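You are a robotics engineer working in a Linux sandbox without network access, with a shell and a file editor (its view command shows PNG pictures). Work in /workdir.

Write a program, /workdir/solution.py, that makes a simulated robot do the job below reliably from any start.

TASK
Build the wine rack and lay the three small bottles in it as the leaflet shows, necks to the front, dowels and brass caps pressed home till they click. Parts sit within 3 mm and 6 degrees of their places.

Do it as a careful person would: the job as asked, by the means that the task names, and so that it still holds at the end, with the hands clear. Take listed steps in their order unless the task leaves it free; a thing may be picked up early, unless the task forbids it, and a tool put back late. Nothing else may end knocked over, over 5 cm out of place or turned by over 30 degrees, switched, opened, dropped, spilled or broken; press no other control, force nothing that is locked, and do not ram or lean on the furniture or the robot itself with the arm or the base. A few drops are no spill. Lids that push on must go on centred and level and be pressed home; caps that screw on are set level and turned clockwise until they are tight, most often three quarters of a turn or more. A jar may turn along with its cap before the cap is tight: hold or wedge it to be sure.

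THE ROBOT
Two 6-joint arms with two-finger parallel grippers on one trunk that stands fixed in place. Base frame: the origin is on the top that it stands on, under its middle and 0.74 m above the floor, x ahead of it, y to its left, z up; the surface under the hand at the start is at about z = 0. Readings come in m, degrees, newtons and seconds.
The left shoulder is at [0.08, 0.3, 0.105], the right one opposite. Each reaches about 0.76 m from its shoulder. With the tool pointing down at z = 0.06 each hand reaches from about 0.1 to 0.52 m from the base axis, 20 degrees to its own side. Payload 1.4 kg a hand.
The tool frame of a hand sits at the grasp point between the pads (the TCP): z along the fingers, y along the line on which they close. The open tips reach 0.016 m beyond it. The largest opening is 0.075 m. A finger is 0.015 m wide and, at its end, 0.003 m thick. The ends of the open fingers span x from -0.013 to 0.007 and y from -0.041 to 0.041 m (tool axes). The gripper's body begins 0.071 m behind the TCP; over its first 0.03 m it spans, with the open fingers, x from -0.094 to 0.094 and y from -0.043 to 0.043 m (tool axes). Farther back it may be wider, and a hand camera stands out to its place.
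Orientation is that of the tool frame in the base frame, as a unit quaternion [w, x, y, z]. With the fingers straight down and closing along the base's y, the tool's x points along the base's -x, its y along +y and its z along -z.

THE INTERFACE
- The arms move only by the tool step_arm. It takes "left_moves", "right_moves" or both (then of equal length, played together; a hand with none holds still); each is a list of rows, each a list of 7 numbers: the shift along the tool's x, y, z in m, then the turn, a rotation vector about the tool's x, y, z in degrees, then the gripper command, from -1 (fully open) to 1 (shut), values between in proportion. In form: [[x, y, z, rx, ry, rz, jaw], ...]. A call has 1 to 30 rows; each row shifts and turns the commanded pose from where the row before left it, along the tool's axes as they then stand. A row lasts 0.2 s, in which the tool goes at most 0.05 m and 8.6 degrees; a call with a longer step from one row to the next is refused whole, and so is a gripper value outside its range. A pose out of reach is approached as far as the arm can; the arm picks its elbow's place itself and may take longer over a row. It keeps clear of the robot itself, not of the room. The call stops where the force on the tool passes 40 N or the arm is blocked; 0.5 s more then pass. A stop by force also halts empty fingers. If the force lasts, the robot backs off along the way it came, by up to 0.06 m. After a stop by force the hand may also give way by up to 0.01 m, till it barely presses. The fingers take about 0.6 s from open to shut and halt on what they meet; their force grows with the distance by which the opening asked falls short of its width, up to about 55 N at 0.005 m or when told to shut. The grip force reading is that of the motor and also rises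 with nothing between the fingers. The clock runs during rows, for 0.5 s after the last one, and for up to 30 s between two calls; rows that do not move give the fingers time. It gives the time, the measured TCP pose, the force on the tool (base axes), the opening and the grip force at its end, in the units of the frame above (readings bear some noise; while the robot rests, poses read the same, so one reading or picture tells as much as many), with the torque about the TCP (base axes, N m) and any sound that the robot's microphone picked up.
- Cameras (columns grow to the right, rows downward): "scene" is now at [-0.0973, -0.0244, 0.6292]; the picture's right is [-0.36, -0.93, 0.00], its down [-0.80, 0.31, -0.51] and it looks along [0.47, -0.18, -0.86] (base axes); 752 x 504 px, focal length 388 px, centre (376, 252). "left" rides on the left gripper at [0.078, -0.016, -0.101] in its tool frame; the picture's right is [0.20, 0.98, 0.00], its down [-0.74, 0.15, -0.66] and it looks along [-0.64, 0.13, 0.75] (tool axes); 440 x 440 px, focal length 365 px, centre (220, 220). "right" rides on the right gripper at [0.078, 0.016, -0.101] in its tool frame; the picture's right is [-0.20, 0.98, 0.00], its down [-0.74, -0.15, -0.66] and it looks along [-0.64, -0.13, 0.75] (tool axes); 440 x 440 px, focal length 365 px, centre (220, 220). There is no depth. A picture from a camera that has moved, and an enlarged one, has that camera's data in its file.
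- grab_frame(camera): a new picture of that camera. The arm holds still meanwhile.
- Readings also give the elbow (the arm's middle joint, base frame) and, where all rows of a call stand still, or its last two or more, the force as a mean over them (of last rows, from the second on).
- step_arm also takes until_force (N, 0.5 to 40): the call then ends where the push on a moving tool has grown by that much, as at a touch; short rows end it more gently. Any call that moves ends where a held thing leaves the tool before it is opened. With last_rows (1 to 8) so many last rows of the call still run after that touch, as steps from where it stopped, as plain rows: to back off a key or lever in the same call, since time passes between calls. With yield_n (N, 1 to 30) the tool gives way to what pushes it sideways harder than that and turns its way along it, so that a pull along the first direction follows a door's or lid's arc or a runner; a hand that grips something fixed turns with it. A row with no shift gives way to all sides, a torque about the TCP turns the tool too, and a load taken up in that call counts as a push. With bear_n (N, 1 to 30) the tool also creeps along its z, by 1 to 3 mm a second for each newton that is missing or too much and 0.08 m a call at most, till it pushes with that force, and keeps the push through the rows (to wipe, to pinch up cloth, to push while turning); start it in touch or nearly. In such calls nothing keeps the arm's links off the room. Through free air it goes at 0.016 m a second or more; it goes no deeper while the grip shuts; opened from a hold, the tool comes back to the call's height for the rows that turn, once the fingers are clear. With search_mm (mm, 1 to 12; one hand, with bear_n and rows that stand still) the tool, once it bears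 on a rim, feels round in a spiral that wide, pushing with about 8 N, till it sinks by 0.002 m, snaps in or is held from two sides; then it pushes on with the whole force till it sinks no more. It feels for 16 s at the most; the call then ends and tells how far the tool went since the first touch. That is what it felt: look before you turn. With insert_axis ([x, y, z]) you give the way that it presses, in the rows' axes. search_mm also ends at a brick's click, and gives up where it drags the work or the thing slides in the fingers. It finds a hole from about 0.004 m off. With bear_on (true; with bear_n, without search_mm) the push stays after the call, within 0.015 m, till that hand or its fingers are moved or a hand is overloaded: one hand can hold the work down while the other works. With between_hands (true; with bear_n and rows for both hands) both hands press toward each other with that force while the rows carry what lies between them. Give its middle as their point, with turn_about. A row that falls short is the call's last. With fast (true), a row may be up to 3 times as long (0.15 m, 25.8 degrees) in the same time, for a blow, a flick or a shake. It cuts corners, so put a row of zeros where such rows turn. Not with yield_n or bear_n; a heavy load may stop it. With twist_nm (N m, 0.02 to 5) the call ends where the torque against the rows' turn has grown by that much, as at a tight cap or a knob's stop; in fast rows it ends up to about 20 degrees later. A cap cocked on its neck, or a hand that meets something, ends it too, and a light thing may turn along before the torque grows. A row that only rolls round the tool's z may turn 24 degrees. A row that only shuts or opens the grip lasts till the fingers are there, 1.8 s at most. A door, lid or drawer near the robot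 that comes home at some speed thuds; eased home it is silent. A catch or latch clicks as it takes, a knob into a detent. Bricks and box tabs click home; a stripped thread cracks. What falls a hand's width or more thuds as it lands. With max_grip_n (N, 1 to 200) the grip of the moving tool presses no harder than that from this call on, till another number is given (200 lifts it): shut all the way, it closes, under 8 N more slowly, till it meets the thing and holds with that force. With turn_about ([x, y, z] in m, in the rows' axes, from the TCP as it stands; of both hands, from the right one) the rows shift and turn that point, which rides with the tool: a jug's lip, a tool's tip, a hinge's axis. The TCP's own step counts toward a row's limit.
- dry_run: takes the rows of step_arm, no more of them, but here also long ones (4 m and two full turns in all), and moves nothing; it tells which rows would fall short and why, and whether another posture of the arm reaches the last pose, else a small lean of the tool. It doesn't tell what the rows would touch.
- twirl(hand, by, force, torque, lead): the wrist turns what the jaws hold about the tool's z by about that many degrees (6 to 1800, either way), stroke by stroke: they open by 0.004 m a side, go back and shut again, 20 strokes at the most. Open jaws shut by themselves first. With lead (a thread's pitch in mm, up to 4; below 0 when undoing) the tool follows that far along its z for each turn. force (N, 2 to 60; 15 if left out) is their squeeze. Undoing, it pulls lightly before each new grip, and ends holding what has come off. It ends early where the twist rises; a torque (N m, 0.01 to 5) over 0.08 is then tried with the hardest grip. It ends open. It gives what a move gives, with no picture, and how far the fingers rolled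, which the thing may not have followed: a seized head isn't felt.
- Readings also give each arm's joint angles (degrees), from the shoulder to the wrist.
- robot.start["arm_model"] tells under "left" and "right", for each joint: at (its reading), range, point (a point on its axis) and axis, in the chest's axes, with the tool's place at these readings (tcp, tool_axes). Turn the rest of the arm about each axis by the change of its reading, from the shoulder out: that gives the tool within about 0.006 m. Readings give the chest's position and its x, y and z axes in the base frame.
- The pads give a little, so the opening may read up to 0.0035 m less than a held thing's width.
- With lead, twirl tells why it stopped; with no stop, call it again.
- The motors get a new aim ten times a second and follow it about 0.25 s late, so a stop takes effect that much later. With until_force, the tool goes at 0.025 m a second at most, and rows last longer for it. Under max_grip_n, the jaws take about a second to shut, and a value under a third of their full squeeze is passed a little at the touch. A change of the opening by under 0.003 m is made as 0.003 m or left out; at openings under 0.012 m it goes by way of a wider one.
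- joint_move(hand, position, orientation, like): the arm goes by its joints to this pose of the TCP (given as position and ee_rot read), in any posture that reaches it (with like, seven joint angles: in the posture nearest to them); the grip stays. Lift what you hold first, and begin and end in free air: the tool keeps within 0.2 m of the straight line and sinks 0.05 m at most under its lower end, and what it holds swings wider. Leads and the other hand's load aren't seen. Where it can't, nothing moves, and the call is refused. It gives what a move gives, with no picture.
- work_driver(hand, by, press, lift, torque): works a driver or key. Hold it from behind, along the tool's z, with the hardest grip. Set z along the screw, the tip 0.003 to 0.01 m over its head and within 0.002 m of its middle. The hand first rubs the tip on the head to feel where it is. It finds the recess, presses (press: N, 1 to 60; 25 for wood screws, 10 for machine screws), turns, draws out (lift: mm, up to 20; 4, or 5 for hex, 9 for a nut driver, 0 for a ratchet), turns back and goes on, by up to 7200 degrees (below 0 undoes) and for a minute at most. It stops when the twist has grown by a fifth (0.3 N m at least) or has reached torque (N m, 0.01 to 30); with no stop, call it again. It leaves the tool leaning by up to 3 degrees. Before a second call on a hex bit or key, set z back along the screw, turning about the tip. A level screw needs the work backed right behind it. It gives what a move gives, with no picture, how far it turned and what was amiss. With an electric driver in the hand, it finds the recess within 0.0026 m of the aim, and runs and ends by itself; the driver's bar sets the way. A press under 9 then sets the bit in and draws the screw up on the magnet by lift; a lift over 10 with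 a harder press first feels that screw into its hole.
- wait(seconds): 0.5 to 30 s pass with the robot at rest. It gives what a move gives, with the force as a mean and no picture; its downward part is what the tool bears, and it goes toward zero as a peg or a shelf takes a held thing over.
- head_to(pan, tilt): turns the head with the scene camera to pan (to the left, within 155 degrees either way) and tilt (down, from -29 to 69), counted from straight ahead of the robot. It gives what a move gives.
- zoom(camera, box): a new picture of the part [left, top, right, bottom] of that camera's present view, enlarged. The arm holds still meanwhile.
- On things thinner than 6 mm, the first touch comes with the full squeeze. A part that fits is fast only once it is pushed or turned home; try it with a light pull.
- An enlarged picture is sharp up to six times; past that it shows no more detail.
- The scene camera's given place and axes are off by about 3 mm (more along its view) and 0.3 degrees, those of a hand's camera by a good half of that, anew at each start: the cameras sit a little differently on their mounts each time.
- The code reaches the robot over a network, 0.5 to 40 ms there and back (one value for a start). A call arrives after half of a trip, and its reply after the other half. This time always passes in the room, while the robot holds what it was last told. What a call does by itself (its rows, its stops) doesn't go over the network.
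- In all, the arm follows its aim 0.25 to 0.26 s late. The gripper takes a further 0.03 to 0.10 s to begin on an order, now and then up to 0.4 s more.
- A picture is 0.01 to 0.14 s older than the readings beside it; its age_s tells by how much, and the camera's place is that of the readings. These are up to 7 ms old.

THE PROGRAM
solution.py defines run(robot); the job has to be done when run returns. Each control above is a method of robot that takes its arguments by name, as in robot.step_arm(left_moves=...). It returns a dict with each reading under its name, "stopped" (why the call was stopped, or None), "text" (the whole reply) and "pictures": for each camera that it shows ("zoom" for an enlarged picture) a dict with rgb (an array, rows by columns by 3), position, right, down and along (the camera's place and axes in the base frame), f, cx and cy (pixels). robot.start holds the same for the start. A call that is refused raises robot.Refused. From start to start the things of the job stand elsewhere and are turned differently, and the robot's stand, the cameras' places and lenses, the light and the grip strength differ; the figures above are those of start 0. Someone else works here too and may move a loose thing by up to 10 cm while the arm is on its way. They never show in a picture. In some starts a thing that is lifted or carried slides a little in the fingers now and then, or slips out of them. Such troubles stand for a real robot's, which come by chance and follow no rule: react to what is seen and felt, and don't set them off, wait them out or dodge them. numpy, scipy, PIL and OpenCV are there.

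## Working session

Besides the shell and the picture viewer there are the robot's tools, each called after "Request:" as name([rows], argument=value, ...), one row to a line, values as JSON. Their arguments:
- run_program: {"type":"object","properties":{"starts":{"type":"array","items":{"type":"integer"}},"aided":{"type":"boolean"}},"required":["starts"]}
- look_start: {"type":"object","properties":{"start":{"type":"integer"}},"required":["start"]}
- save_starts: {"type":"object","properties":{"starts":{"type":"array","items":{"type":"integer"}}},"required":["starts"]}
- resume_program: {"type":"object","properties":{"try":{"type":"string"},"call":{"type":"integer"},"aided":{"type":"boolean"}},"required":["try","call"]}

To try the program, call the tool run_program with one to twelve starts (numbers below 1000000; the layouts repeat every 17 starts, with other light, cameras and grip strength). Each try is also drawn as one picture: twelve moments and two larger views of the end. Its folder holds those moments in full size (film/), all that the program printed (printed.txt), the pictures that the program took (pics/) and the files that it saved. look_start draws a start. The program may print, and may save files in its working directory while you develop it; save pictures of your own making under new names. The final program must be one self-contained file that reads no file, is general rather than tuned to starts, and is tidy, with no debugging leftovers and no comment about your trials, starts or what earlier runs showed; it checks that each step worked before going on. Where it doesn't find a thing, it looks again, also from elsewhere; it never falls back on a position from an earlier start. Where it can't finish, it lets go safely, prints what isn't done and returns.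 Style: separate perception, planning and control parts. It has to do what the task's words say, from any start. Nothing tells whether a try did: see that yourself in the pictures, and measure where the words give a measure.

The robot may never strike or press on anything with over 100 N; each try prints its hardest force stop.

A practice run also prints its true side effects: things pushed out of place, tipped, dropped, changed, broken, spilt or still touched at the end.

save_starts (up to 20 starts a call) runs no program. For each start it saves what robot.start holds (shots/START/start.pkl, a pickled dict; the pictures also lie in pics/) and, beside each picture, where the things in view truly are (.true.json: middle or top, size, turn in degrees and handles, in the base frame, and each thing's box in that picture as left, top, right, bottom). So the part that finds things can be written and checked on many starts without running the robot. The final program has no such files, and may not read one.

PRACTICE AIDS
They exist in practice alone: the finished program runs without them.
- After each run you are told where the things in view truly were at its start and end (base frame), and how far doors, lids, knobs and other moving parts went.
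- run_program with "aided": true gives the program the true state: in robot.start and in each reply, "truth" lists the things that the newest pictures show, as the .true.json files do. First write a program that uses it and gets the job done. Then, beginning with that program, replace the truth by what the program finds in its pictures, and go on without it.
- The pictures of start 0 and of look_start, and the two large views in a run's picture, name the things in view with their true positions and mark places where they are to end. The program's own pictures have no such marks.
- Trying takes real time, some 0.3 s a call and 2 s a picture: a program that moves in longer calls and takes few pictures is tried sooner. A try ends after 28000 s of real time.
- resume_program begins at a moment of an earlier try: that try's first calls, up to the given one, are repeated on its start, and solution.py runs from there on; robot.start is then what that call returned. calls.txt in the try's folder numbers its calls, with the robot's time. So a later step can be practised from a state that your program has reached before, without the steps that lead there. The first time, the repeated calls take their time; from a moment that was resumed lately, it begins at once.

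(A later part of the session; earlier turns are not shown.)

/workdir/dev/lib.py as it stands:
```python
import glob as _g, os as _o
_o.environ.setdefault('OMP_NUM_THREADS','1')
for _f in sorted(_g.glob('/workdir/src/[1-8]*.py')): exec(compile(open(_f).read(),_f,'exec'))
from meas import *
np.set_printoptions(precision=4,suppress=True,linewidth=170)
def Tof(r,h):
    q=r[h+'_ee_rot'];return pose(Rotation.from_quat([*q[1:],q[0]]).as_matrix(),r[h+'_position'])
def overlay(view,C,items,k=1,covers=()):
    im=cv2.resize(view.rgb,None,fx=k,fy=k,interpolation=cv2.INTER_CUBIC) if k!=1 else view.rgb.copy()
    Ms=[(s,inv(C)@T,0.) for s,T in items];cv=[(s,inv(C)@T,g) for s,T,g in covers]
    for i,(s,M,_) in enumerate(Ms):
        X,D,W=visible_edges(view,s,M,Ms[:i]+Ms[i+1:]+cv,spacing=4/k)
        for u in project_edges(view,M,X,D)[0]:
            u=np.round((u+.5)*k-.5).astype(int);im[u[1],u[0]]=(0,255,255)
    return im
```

```bash
cd /workdir; cat src/55_bench*; sed -n 1,400p src/20_models* | grep -n "FINGERS\|def \|class \|^[A-Z_]* =" 
```

```text
# ======================================================================================
# Perception: what is known of the bench
# ======================================================================================

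SEEN, GONE = 0.38, 0.22
SEARCH_ORDER = [(BOARDS, 0.4), (["plinth"], 0.5), (["leaflet"], 0.45), (BOTTLES, 0.45), (RAILS, 0.6),
                (["cap"], 0.55), (["post"], 0.55), (["dowel"], 0.48)]


def bridge(along, heights):
    """The heights at -1 and 1 of the line that lies on these points like a stick with its middle at 0."""
    a, b = along < -0.05, along > 0.05
    slopes = (heights[b] - heights[a, None]) / (along[b] - along[a, None])
    middles = heights[b] - slopes * along[b]
    best = middles.argmax()
    return middles.flat[best] + slopes.flat[best] * np.array([-1, 1])


class Bench:
    """The kit's parts, the arms and the cameras, kept up to date from pictures."""

    def __init__(self):
        self.belief = Belief()
        self.linkages = {hand: Linkage(self.belief, hand) for hand in SIDE}
        self.cameras = {hand: Frame(self.belief, self.linkages[hand], np.eye(4), spread([1.2, 1.2, 2], 0.15)) for hand in SIDE}
        self.cameras["scene"] = Frame(self.belief, None, np.eye(4), spread([3, 3, 5], 0.3))
        self.parts = [Part(self.belief, kind, SHAPES[kind]) for kind in KIT]
        self.plinth, self.steps = self.parts[KIT.index("plinth")], leaflet()
        self.plinth.local = turn(EZ, -135 * DEG)
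        self.refuted, self.stale = [], True

    def known(self, *kinds):
        return [part for part in self.parts if part.state != "lost" and (not kinds or part.kind in kinds)]

    def lost(self, *kinds):
        return [part for part in self.parts if part.state == "lost" and (not kinds or part.kind in kinds)]

    def free_places(self):
        """The empty places of the first step that has any."""
        return next((free for step in self.steps if (free := [place for place in step if not place.part])), [])

    def fill(self, place, part):
        """Notes a part as being in its place, whereby those of the steps before are built in."""
        place.part, part.state = part, "fitted"
        for step in takewhile(lambda step: place not in step, self.steps):
            for earlier in step:
                earlier.part.state = "built in"

    def leave(self, place, T):
        """Notes that a hand has left a part in its place at about T, as far as holes and pegs allow."""
        home, up = self.plinth.pose @ place.local, place.error(inv(self.plinth.pose) @ T)[1]
        if place.kind not in BOTTLES:
            T = pose(T[:3, :3], (*home[:2, 3], T[2, 3]))
        place.part.attach(self.plinth, above(T, -up * (place.part.clicked or up < 0)), spread(1, 1.5))

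    def vacate(self, part):
        part.state, part.clicked = "loose", False
        for place in chain(*self.steps):
            if place.part is part:
                place.part = None

    def lose(self, part):
        self.vacate(part)
        part.attach(None, part.pose, np.zeros((6, 6)))
        part.state = "lost"

    def refute(self, part):
        """Notes that a close look did not find a part where it was thought to be."""
        self.stale = True
        if part.state == "loose" and part.kind not in ["plinth", *FIXTURES]:
            self.refuted.append((part.kind, part.middle))
            self.lose(part)

    def touch(self, part, point, support, height):
        """Takes in that a point of one part rests on another at this height in its frame."""
        (A, JA), (B, JB) = part.linear(self.belief.mean), support.linear(self.belief.mean)
        spot = apply(A, point)
        self.belief.observe(np.r_[EZ, np.cross(spot, EZ)] @ (JA - JB), height - apply(inv(B), spot)[2], 0.5 * MM)

    def ground(self, X, without=None):
        """The height of what lies under these places."""
        height = np.zeros(len(X))
        for part in self.known(*SUPPORTS):
            near = norm(X[:, :2] - part.middle[:2]) < part.shape.reach
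            if part is not without and part.state != "held" and near.any():
                height[near] = np.maximum(height[near], part.shape.top(part.pose, X[near]))
        return height

    def set_down(self, part, T, eye=None, shifts=3.0, yaw=3.0):
        """Lets a part come to rest near T: it sinks or rises on the rays from the eye, or else straight."""
        def raised(point, height):
            return point + height * (EZ if eye is None else (eye - point) / (eye[2] - point[2]))

        shape, bar = part.shape, part.kind in RAILS
        if bar:
            T = rolled(shape, T, -wrap(roll_of(T), np.pi / 2))
        for _ in range(2):
            ground = self.ground(apply(T, shape.core), part) * (part.kind not in ["plinth", *FIXTURES])
            sunk = ground - apply(T, shape.skin)[:, 2]
            if bar:
                ends = apply(T, [(-110 * MM, 0, 0), (110 * MM, 0, 0)])
                a, b = map(raised, ends, bridge(shape.skin[:, 0] / (110 * MM), sunk))
                T = pose(rot(np.cross(T[:3, 0], unit(b - a)), 1.0) @ T[:3, :3], (a + b) / 2)
            else:
                T = pose(T[:3, :3], raised(T[:3, 3], np.percentile(sunk, 99)))
        upright = T[2, 2] > 0.995
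        sure = np.ptp(ground) < 0.3 * MM and (upright or bar) or part.kind == "cap" and upright
        lying = isinstance(shape, Turned) and T[2, 2] < 0.85
        flat = lying and np.ptp(ground) < 0.3 * MM and abs(T[2, 2]) < 0.05
        tilt, rise = (0.05, 0.15) if sure else (1.5, 0.7) if flat or part.kind in BOTTLES else (8, 3) if lying else (2.5, 2.5)
        cov = spread([shifts, shifts, rise], [tilt * (3 if bar else 1), tilt, 2.5 * yaw if lying else yaw])
        part.attach(None, T, cov, level(*apply(T, shape.middle), bearing(T[:, 0])))

    def covers(self, camera, without=()):
        """What may hide things from a camera, as shapes, poses and margins."""
        pieces = [(part.shape, part.pose, 0.0) for part in self.known() if part not in without]
        for hand, linkage in self.linkages.items():
            if hand == camera:
                pieces += [(PALM, linkage.pose, 3 * MM)]
                pieces += [(finger.shape, finger.pose, 1.2 * MM) for finger in linkage.fingers if finger not in without]
            else:
                pieces += [(shape, T, 8 * MM) for shape, T in linkage.body(linkage.angles)]
        return pieces

    def match(self, view, camera, parts, slide=(), without=()):
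        return align(self.belief, view, self.cameras[camera], parts, self.covers(camera, [*parts, *without]), slide)

    def accept(self, match):
        self.belief.mean, self.belief.cov = match.mean, match.cov

    def around(self, view, camera, part):
        return view.crop(view.pixels(apply(inv(self.cameras[camera].pose) @ part.pose, part.shape.skin)), 45)

    def shown(self, view, camera, part):
        """The share of a part's outline that the picture would show."""
        back = inv(self.cameras[camera].pose)
        covers = [(shape, back @ T, grow) for shape, T, grow in self.covers(camera, [part])]
        M = back @ part.pose
        P = apply(M, part.shape.outline(inv(M)[:3, 3], part.shape.reach / 8)[0])
        return np.mean(view.inside(view.pixels(P)) & (P[:, 2] > 0.02) & uncovered(P, covers))

    def look(self, view, camera, slide=None):
        """Takes in a picture; tells for each part that it shows well enough how well its edges were met.

        The parts in slide (by default all that are not held) may lie far off, all by the same amount.
        """
        slide = [part for part in self.parts if part.state != "held"] if slide is None else slide
        back, parts = inv(self.cameras[camera].pose), []
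        for part in self.known():
            P = apply(back @ part.pose, part.shape.skin)
            if (view.inside(view.pixels(P)) & (P[:, 2] > 0.02)).sum() > 3:
                parts.append(part)
                part.doubt(spread([0.12, 0.12, 0.03], 0.03))
        if camera in SIDE:
            parts += self.linkages[camera].fingers
            self.belief.loosen(self.linkages[camera].rest, spread(0.12, 0.04))
        support, astray = {}, []
        for last in (False, False, True):
            if parts:
                match = self.match(view, camera, parts, slide, astray)
                support.update({part: match.support[part] for part in parts if match.seen[part] > 10})
                self.stale |= any(match.support[part] < GONE and match.seen[part] > 25 and part.state == "loose" for part in parts)
                poor = [part for part in parts if support.get(part, 1) < SEEN and part.kind != "finger"]
                if not poor or last:
                    self.accept(match)
                    break
                astray += poor
                parts = [part for part in parts if part not in astray]
        return support

    def refit(self, view, camera, part):
        """Takes it that a part has moved or slid, by as little as will do, if the picture shows so; gives its support."""
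        def skin(match):
            return apply(inv(self.cameras[camera].linear(match.mean)[0]) @ part.linear(match.mean)[0], part.shape.skin)

        if part.parent is None:
            axes, doubts = shift(*part.middle), [spread([s, s, 0.05], [0.02, 0.02, s]) for s in (2, 8)]
        elif part.parent is self.plinth:
            axes, doubts = shift(*part.middle), [spread(1.5, 3)]
        else:
            axes, doubts = part.parent.pose, [spread([s, 0.1, s], [0.2, 2 * s, 0.2]) for s in (1.3, 5, 12)]
        mean, cov, near = self.belief.mean.copy(), self.belief.cov.copy(), norm(apply(inv(axes) @ part.pose, part.shape.skin)) < 50 * MM
        stayed = self.match(view, camera, [part], [part])
        moved = None
        for doubt in doubts:
            part.doubt(doubt, axes)
            trial = self.match(view, camera, [part], [part])
            moved = trial if not moved or trial.support[part] > moved.support[part] + 0.04 else moved
            if moved.support[part] > max(0.6, stayed.support[part] - 0.05):
                break
        way = norm(np.cross(skin(moved) - skin(stayed), unit(skin(stayed))))[near].max(initial=0)
        if moved.support[part] > max(0.5, stayed.support[part] + (-0.05 if way > 1.3 * MM and moved.support[part] > 0.65 else 0.12)):
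            self.accept(moved)
            return moved.support[part]
        self.belief.mean, self.belief.cov = mean, cov
        return stayed.support[part]

    def overlaps(self, part):
        skin = apply(part.pose, 0.7 * part.shape.skin + 0.3 * part.shape.middle)
        others = [other for other in self.known() if other is not part and ((other.kind in BOARDS) == (part.kind in BOARDS) or not part.upright)]
        return any(np.mean(other.shape.distance(apply(inv(other.pose), skin)) < -1.5 * MM) > 0.08 for other in others)

    def put(self, view, camera, part, T, board=None):
        """Supposes a lost part at T, free or in a board's seat; tells whether it could be seen there."""
        if board:
            part.attach(board, T, spread([1, 1, 3], 2) if board is self.plinth else spread([1, 1, 0.4], 1))
        else:
            self.set_down(part, T, self.cameras[camera].pose[:3, 3])
        return self.shown(view, camera, part) > 0.25 and not self.overlaps(part)

    def test(self, search, view, camera, part, T, board=None):
        """How well a lost part fits the picture near T, and the match."""
        for _ in range(2):
            if not self.put(view, camera, part, T, board):
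                return 0.0, None
            close = self.around(view, camera, part)
            match = self.match(close, camera, [part])
            T = part.linear(match.mean)[0]
            if board or match.support[part] < 0.35:
                break
        if part.shape.reach > 50 * MM or board:
            return match.support[part], match
        seen = self.cameras[camera].pose @ inv(self.cameras[camera].linear(match.mean)[0]) @ T
        return (search.merit(close, part.shape, seen, self.covers(camera, [part])) + match.support[part]) / 2, match

    def trials(self, search, view, camera, kind):
        """Poses that are worth testing for a lost part, each with the board whose seat it is."""
        part, (board_kind, seats) = self.lost(kind)[0], SLOTS.get(kind, ("", []))
        seats = [(board.pose @ T, board) for board in self.known(board_kind) for T in seats]
        seats += [(above(plinth.pose @ place.local, height), plinth) for plinth in self.known("plinth")
                  for place in self.free_places() if place.kind == kind for height in (0, 8 * MM)]
        found = [seat for seat in seats if search.tint(kind, seat[0]) > 0.5]
        for group in stances(kind):
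            free = ((T, None) for T in islice(search.propose(kind, group), 30) if self.put(view, camera, part, T))
            found += islice(free, len(self.lost(kind)) + 3)
        return found

    def search(self, view, camera, leniency=1.0):
        """Looks for the lost parts all over a picture, the large ones first."""
        def merit(kind, T, board):
            part = self.lost(kind)[0]
            fit, match = self.test(search, view, camera, part, T, board)
            return fit - 0.15 * sum(other == kind and norm(spot - part.middle) < 12 * MM for other, spot in self.refuted), match

        def explain():
            search.back = inv(self.cameras[camera].pose)
            for part in filterfalse(explained.__contains__, self.known()):
                explained.append(part)
                search.explain(part.shape, part.pose, self.covers(camera, [part]))
                if part.kind in ["leaflet", *BOTTLES]:
                    search.block(part.shape, part.pose)

        if not self.lost():
            return
        search, explained = Search(view, self.cameras[camera].pose, self.ground, leniency), []
        explain()
        for kinds, least in SEARCH_ORDER:
            trials = [(kind, *trial) for kind in kinds if self.lost(kind) for trial in self.trials(search, view, camera, kind)]
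            merits = [merit(kind, T, board)[0] + 0.1 * bool(board) + 0.05 * T[2, 2] for kind, T, board in trials]
            for index in np.argsort(merits)[::-1]:
                kind = trials[index][0]
                if merits[index] > 0.7 * least and self.lost(kind):
                    fit, match = merit(*trials[index])
                    if fit > least:
                        self.accept(match)
                        self.lost(kind)[0].state = "loose"
                        explain()

    def review(self, view, camera, insist):
        """Drops the parts that a picture does not show where they were, and searches it for all that are lost."""
        for _ in range(2):
            support, facing = self.look(view, camera), self.plinth.pose[:, 0]
            adrift = self.plinth.state == "lost" or support.get(self.plinth, 1) < SEEN
            for part in self.known():
                least = {"loose": SEEN, "fitted": GONE}.get(part.state, 0)
                absurd = part.state == "loose" and not part.upright and self.overlaps(part)
                if (absurd or support.get(part, 1) < least) and not (adrift and part.parent is self.plinth):
                    self.lose(part)
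            self.search(view, camera)
            if insist or any(part.shape.reach > 50 * MM for part in self.lost()):
                self.search(view, camera, 1.6)
            if facing @ self.plinth.pose[:, 0] < 0:
                self.plinth.reframe(self.plinth.pose @ turn(EZ, np.pi))
            if not adrift or all(part.parent is not self.plinth for part in self.parts):
                break
        self.stale = False


5:def slab(length, width, height, holes=()):
10:def notched(end, height, notches, depth, radius):
20:def rail(height, notches, depth, radius):
28:def cradle(x, height, depth, radius):
34:CORNERS = [(x, y) for y in (60, -60) for x in (-95, 95)]
35:DOME = [(10.3 * np.cos(a) ** 0.93, 14.5 + 7.5 * np.sin(a) ** 0.93, 0) for a in np.linspace(0, np.pi / 2, 7)[:-1]]
36:BOTTLE = Turned([(0, 0, 0), (23.5, 0, 0.3), (26, 3, 0), (26, 19, 0.6), (26, 26, 0.6), (26, 78.5, 0.6), (26, 89.5, 0.6),
39:SHAPES = {
55:BOARDS = ["parts board", "bottle board"]
56:RAILS = ["low back rail", "low neck rail", "top back rail", "top neck rail"]
57:BOTTLES = ["rose", "chardonnay", "merlot"]
58:FIXTURES = ["leaflet"] + BOARDS
59:SUPPORTS = BOARDS + ["plinth"] + RAILS
60:KIT = FIXTURES + ["plinth"] + BOTTLES + RAILS + 4 * ["cap"] + 4 * ["post"] + 4 * ["dowel"]
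63:class Place:
66:    def __init__(self, kind, x, y, z, pegs=()):
73:    def error(self, T):
80:def leaflet():
94:SLOTS = {"dowel": ("parts board", [shift(-123 * MM, y * MM, 11 * MM) for y in (-93, -31, 31, 93)]),
98:WOOD = (-0.15, 0.16, 0.33), (0.6, 0.11, 0.18)
99:CAPSULE = [(0, 0, z) for z in (162, 171, 180)]
100:LOOKS = {
113:BOTTLE_WEIGHT = 3.0
115:WORK_AREA = np.array([(-0.04, -0.66), (0.56, 0.46)])
117:SIDE = {"left": 1.0, "right": -1.0}
118:JOINT_LOW = np.array([-148, -88, 2, -88, 2, -118]) * DEG
119:JOINT_HIGH = np.array([173, 118, 175, 88, 178, 118]) * DEG
120:FINGER_SECTIONS = [(15.7, -5.85, 6.05, 0.1, 2.8), (-11.4, -29.4, 6.3, 0.8, 7.45), (-40, -51.4, 6.4, 2.7, 19.2),
122:FINGERS = {1: Loft(FINGER_SECTIONS, 2), -1: Loft([(z, a, b, -d, -c) for z, a, b, c, d in FINGER_SECTIONS], 2)}
123:PALM = Shape(np.array([[(-97, -42, -85), (7, 42, -54)], [(-72, -28, -140), (-16, 28, -85)]]) * MM)
124:HAND_CAMERA = Shape(np.array([[(68, -27, -124), (98, 27, -92)], [(-16, -20, -124), (80, 20, -110)]]) * MM)
125:ARM_PLATES = Shape(np.array([[(24, y - 100, 0), (96, y + 100, 20)] for y in (300, -300)]) * MM)
126:FULL_GAP = 75 * MM
129:PARKED = {"left": np.array([-25, -20, 100, 70, 90, 0]) * DEG, "right": np.array([-30, -10, 90, 65, 90, 0]) * DEG}
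130:ASIDE = list(np.array([[-95, 0, 80, 60, 90, 0], [-95, 50, 30, 70, 90, 0]]) * DEG)
133:def forward(hand, q):
147:def inverse(hand, T):
166:def joint_room(q):
170:def weight_torques(hand, q):
177:def tool_turn(heading, lean):
```

```bash
cd /workdir; cp -r src src_bak9; cat dev/g4.py; cat dev/g1.py; cat dev/st.py; cd dev; python g1.py '026*' 2>&1 | tail -40
```

```text
import st, numpy as np, sys
np.set_printoptions(precision=0, suppress=True, linewidth=200)
m, job = st.load('026_start216', 165); b = job.bench; DEG = m.DEG; MM = .001
b.linkages['right'].barred = []
P = m.Planner(b); q = np.array([93,  40,  68,  61, 100,  37]) * DEG; none = np.zeros((0, 3))
for q in (q, job.arms['right'].angles):
  ups = P.climb('right', q, .03, none)
  for u in ups:
    T = b.linkages['right'].at(u)
    print(u / DEG, T[:3, 3] * 1e3, 'own %.0f' % (P.own_room('right', u, .03) * 1e3), [round(1e3 * P.relief.over(m.apply(T, m.hand_skin('right', u)), k)) for k in (3, 6, 12)])
  print(P.way('right', q, m.PARKED['right'], .03, .03, none))
"""g1.py RUNGLOB: the guard model's room at rows that the robot refused / accepted"""
from lib import *
import glob, re, sys
from replay import load_log
np.set_printoptions(precision=0, suppress=True, linewidth=200)
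def detail(hand, angles, gap):
    T, (_, shoulder, elbow, *_), _ = forward(hand, angles)
    balls = np.r_[FINGER_BALLS + (0, gap / 2, 0, 0), PALM_BALLS]
    balls = np.r_[balls, balls * (1, -1, 1, 1), [(*LENS[hand], 25 * MM)]]
    X = apply(T, balls[:, :3])
    names = 'trunk foot plateL plateR osh oup ofore ohand up sh'.split()
    d = np.array([(rod_distance(X, *rod) - balls[:, 3]) for rod in [*fixed_rods(hand), (shoulder, elbow, 35 * MM), shoulder_rod(shoulder)]])*1e3
    return d.min(), ' '.join('%s:%.0f(b%d)' % (names[i], d[i].min(), d[i].argmin()) for i in np.argsort(d.min(1))[:3])
def rows(run):
    cmd = {}; gap = {'left': .075, 'right': .075}
    for n, name, kw, r in load_log(run):
        if name == 'joint_move':
            w, *xyz = kw['orientation']; cmd[kw['hand']] = pose(Rotation.from_quat([*xyz, w]).as_matrix(), kw['position'])
        if name == 'step_arm':
            hand = 'left' if 'left_moves' in kw else 'right'
            m = re.search(r'out of reach, approached as far as the arm can: rows? ([^(]*)\((.*)\)', r['text'])
            bad = int(re.findall(r'\d+', m.group(1))[0]) if m else None
            if hand in cmd:
                for i, row in enumerate(kw[hand + '_moves']):
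                    cmd[hand] = cmd[hand] @ twist(np.r_[row[:3], np.array(row[3:6]) * DEG])
                    if bad is None or i + 1 <= bad:
                        yield n, i + 1, hand, cmd[hand], gap[hand], r[hand + '_finger_gap'], (m.group(2) if bad == i + 1 else None), r
            if m or r.get('stopped'): cmd.pop(hand, None)
        if 't' in r: gap = {h: r[h + '_finger_gap'] for h in gap}
if __name__ == '__main__':
  for run in sorted(glob.glob('/workdir/runs/' + sys.argv[1])):
    print(run); low = []
    for n, i, hand, T, g0, g1, bad, r in rows(run):
        a = inverse(hand, T)
        if a is None: continue
        if bad: print('  BAD', n, i, hand, T[:3, 3] * 1e3, a / DEG, 'gap %.0f %.0f' % (g0 * 1e3, g1 * 1e3), detail(hand, a, g0)[1], '|', detail(hand, a, g1)[1], bad[-35:], (np.array(r[hand+'_position'])-T[:3,3])*1e3)
        elif T[0, 3] < .25: low.append((detail(hand, a, g0), n, i, a / DEG))
    for l in sorted(low, key=lambda l: l[0][0])[:1]: print('  ok ', l[0][1], *l[1:])
"""st.load('019_start112', 135) -> module, job"""
import glob, numpy as np
from replay import module
def load(run, n=None, m=None):
    m = m or module()
    f = run if run.endswith('.pkl') else f'/workdir/runs/{run}/state{n:03d}.pkl' if n else sorted(glob.glob(f'/workdir/runs/{run}/state*.pkl'))[-1]
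    job = m.Unp(open(f, 'rb')).load()['job']; m.Dev.job = job
    job.tried = {p: [] for p in job.bench.parts}
    job.troubles = getattr(job, 'troubles', 0)
    for p in job.bench.parts: p.shape = m.SHAPES[p.kind]
    for l in job.bench.linkages.values(): l.barred = getattr(l, 'barred', [])
    return m, job
/workdir/runs/026_start209
  BAD 138 3 left [131. 234.  43.] [ 58. -11. 139.  69.  91. -30.] gap 7 7 up:5(b20) plateL:8(b10) sh:21(b20) | up:5(b20) plateL:8(b10) sh:21(b20) y; short by 0.003 m and 0.0 degrees [-2. -2.  6.]
  BAD 163 8 left [132. 191.  25.] [ 56. -17. 142.  57.  82. -33.] gap 7 6 sh:-1(b20) up:3(b20) plateL:20(b11) | sh:-1(b20) up:3(b20) plateL:20(b11) y; short by 0.004 m and 0.0 degrees [ 0. 12.  2.]
  BAD 187 2 left [128. 227.  19.] [ 49. -21. 147.  60.  82. -38.] gap 6 6 sh:-3(b20) up:1(b20) plateL:4(b11) | sh:-3(b20) up:1(b20) plateL:4(b11) y; short by 0.003 m and 0.0 degrees [ 2.  0. 11.]
  BAD 334 2 left [123. 196.  24.] [ 66.  -2. 136.  63.  89. -23.] gap 6 6 up:4(b20) sh:12(b20) plateL:14(b10) | up:4(b20) sh:12(b20) plateL:14(b10) y; short by 0.003 m and 0.0 degrees [-0. -3.  9.]
  BAD 577 4 left [ 96. 163.  17.] [ 82.  -0. 135.  58.  94.  -4.] gap 30 30 up:2(b20) sh:5(b20) foot:20(b15) | up:2(b20) sh:5(b20) foot:20(b15) dy; short by 0.01 m and 0.0 degrees [-1. -2. 14.]
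  ok  sh:-2(b20) up:2(b20) plateL:4(b11) 187 1 [ 49. -22. 146.  61.  82. -38.]
/workdir/runs/026_start216
  BAD 165 2 right [ 10. 151.  76.] [96. 38. 65. 65. 99. 38.] gap 29 29 oup:10(b5) trunk:34(b20) plateL:36(b0) | oup:10(b5) trunk:34(b20) plateL:36(b0) m; short by 0.013 m and 1.0 degrees [  1.  -2. -22.]
  BAD 168 2 right [ 11. 152.  82.] [96. 38. 63. 66. 99. 38.] gap 29 29 oup:7(b5) trunk:34(b20) plateL:37(b0) | oup:7(b5) trunk:34(b20) plateL:37(b0) rm; short by 0.02 m and 2.0 degrees [ -0.  -3. -28.]
  BAD 171 1 right [ 11. 151.  63.] [96. 39. 65. 64. 99. 38.] gap 29 29 oup:11(b5) plateL:31(b0) trunk:36(b20) | oup:11(b5) plateL:31(b0) trunk:36(b20) m; short by 0.003 m and 0.0 degrees [ 1. -2. -9.]
  BAD 174 1 right [ 11. 151.  63.] [96. 39. 65. 64. 99. 38.] gap 29 29 oup:10(b5) plateL:31(b0) trunk:36(b20) | oup:10(b5) plateL:31(b0) trunk:36(b20) m; short by 0.004 m and 0.0 degrees [ 1. -3. -9.]
  BAD 177 2 right [ 11. 152.  83.] [96. 38. 63. 66. 99. 38.] gap 29 29 oup:7(b5) trunk:34(b20) plateL:38(b0) | oup:7(b5) trunk:34(b20) plateL:38(b0) rm; short by 0.02 m and 2.0 degrees [  0.  -4. -28.]
  BAD 180 1 right [ 11. 151.  63.] [96. 39. 65. 65. 99. 38.] gap 29 29 oup:11(b5) plateL:32(b0) trunk:35(b20) | oup:11(b5) plateL:32(b0) trunk:35(b20) m; short by 0.004 m and 0.0 degrees [ 1. -2. -9.]
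  ok  oup:5(b5) plateL:14(b0) trunk:30(b20) 161 5 [ 93.  40.  68.  61. 100.  37.]
/workdir/runs/026_start226
  BAD 150 1 left [129. 236.  28.] [ 51. -19. 145.  64.  86. -35.] gap 7 7 up:2(b20) sh:4(b20) plateL:5(b11) | up:2(b20) sh:4(b20) plateL:5(b11) y; short by 0.006 m and 2.0 degrees [ 6. -8.  2.]
  ok  sh:3(b20) up:3(b20) plateL:8(b11) 148 5 [ 51. -19. 145.  62.  86. -36.]
/workdir/runs/026_start233
  ok  plateL:8(b4) sh:41(b7) up:47(b7) 141 3 [ 80. -23. 147.  48. 100.  66.]
/workdir/runs/026_start243
  BAD 159 1 left [123. 234.  29.] [ 51. -20. 145.  65.  83. -37.] gap 7 7 plateL:1(b10) up:2(b20) sh:3(b20) | plateL:1(b10) up:2(b20) sh:3(b20) y; short by 0.006 m and 2.0 degrees [10. -4.  2.]
  ok  sh:5(b20) up:6(b20) plateL:9(b11) 157 5 [ 51. -20. 145.  63.  85. -38.]
/workdir/runs/026_start250
  ok  plateL:8(b4) sh:42(b7) up:48(b7) 132 3 [ 80. -23. 146.  49. 102.  66.]
```

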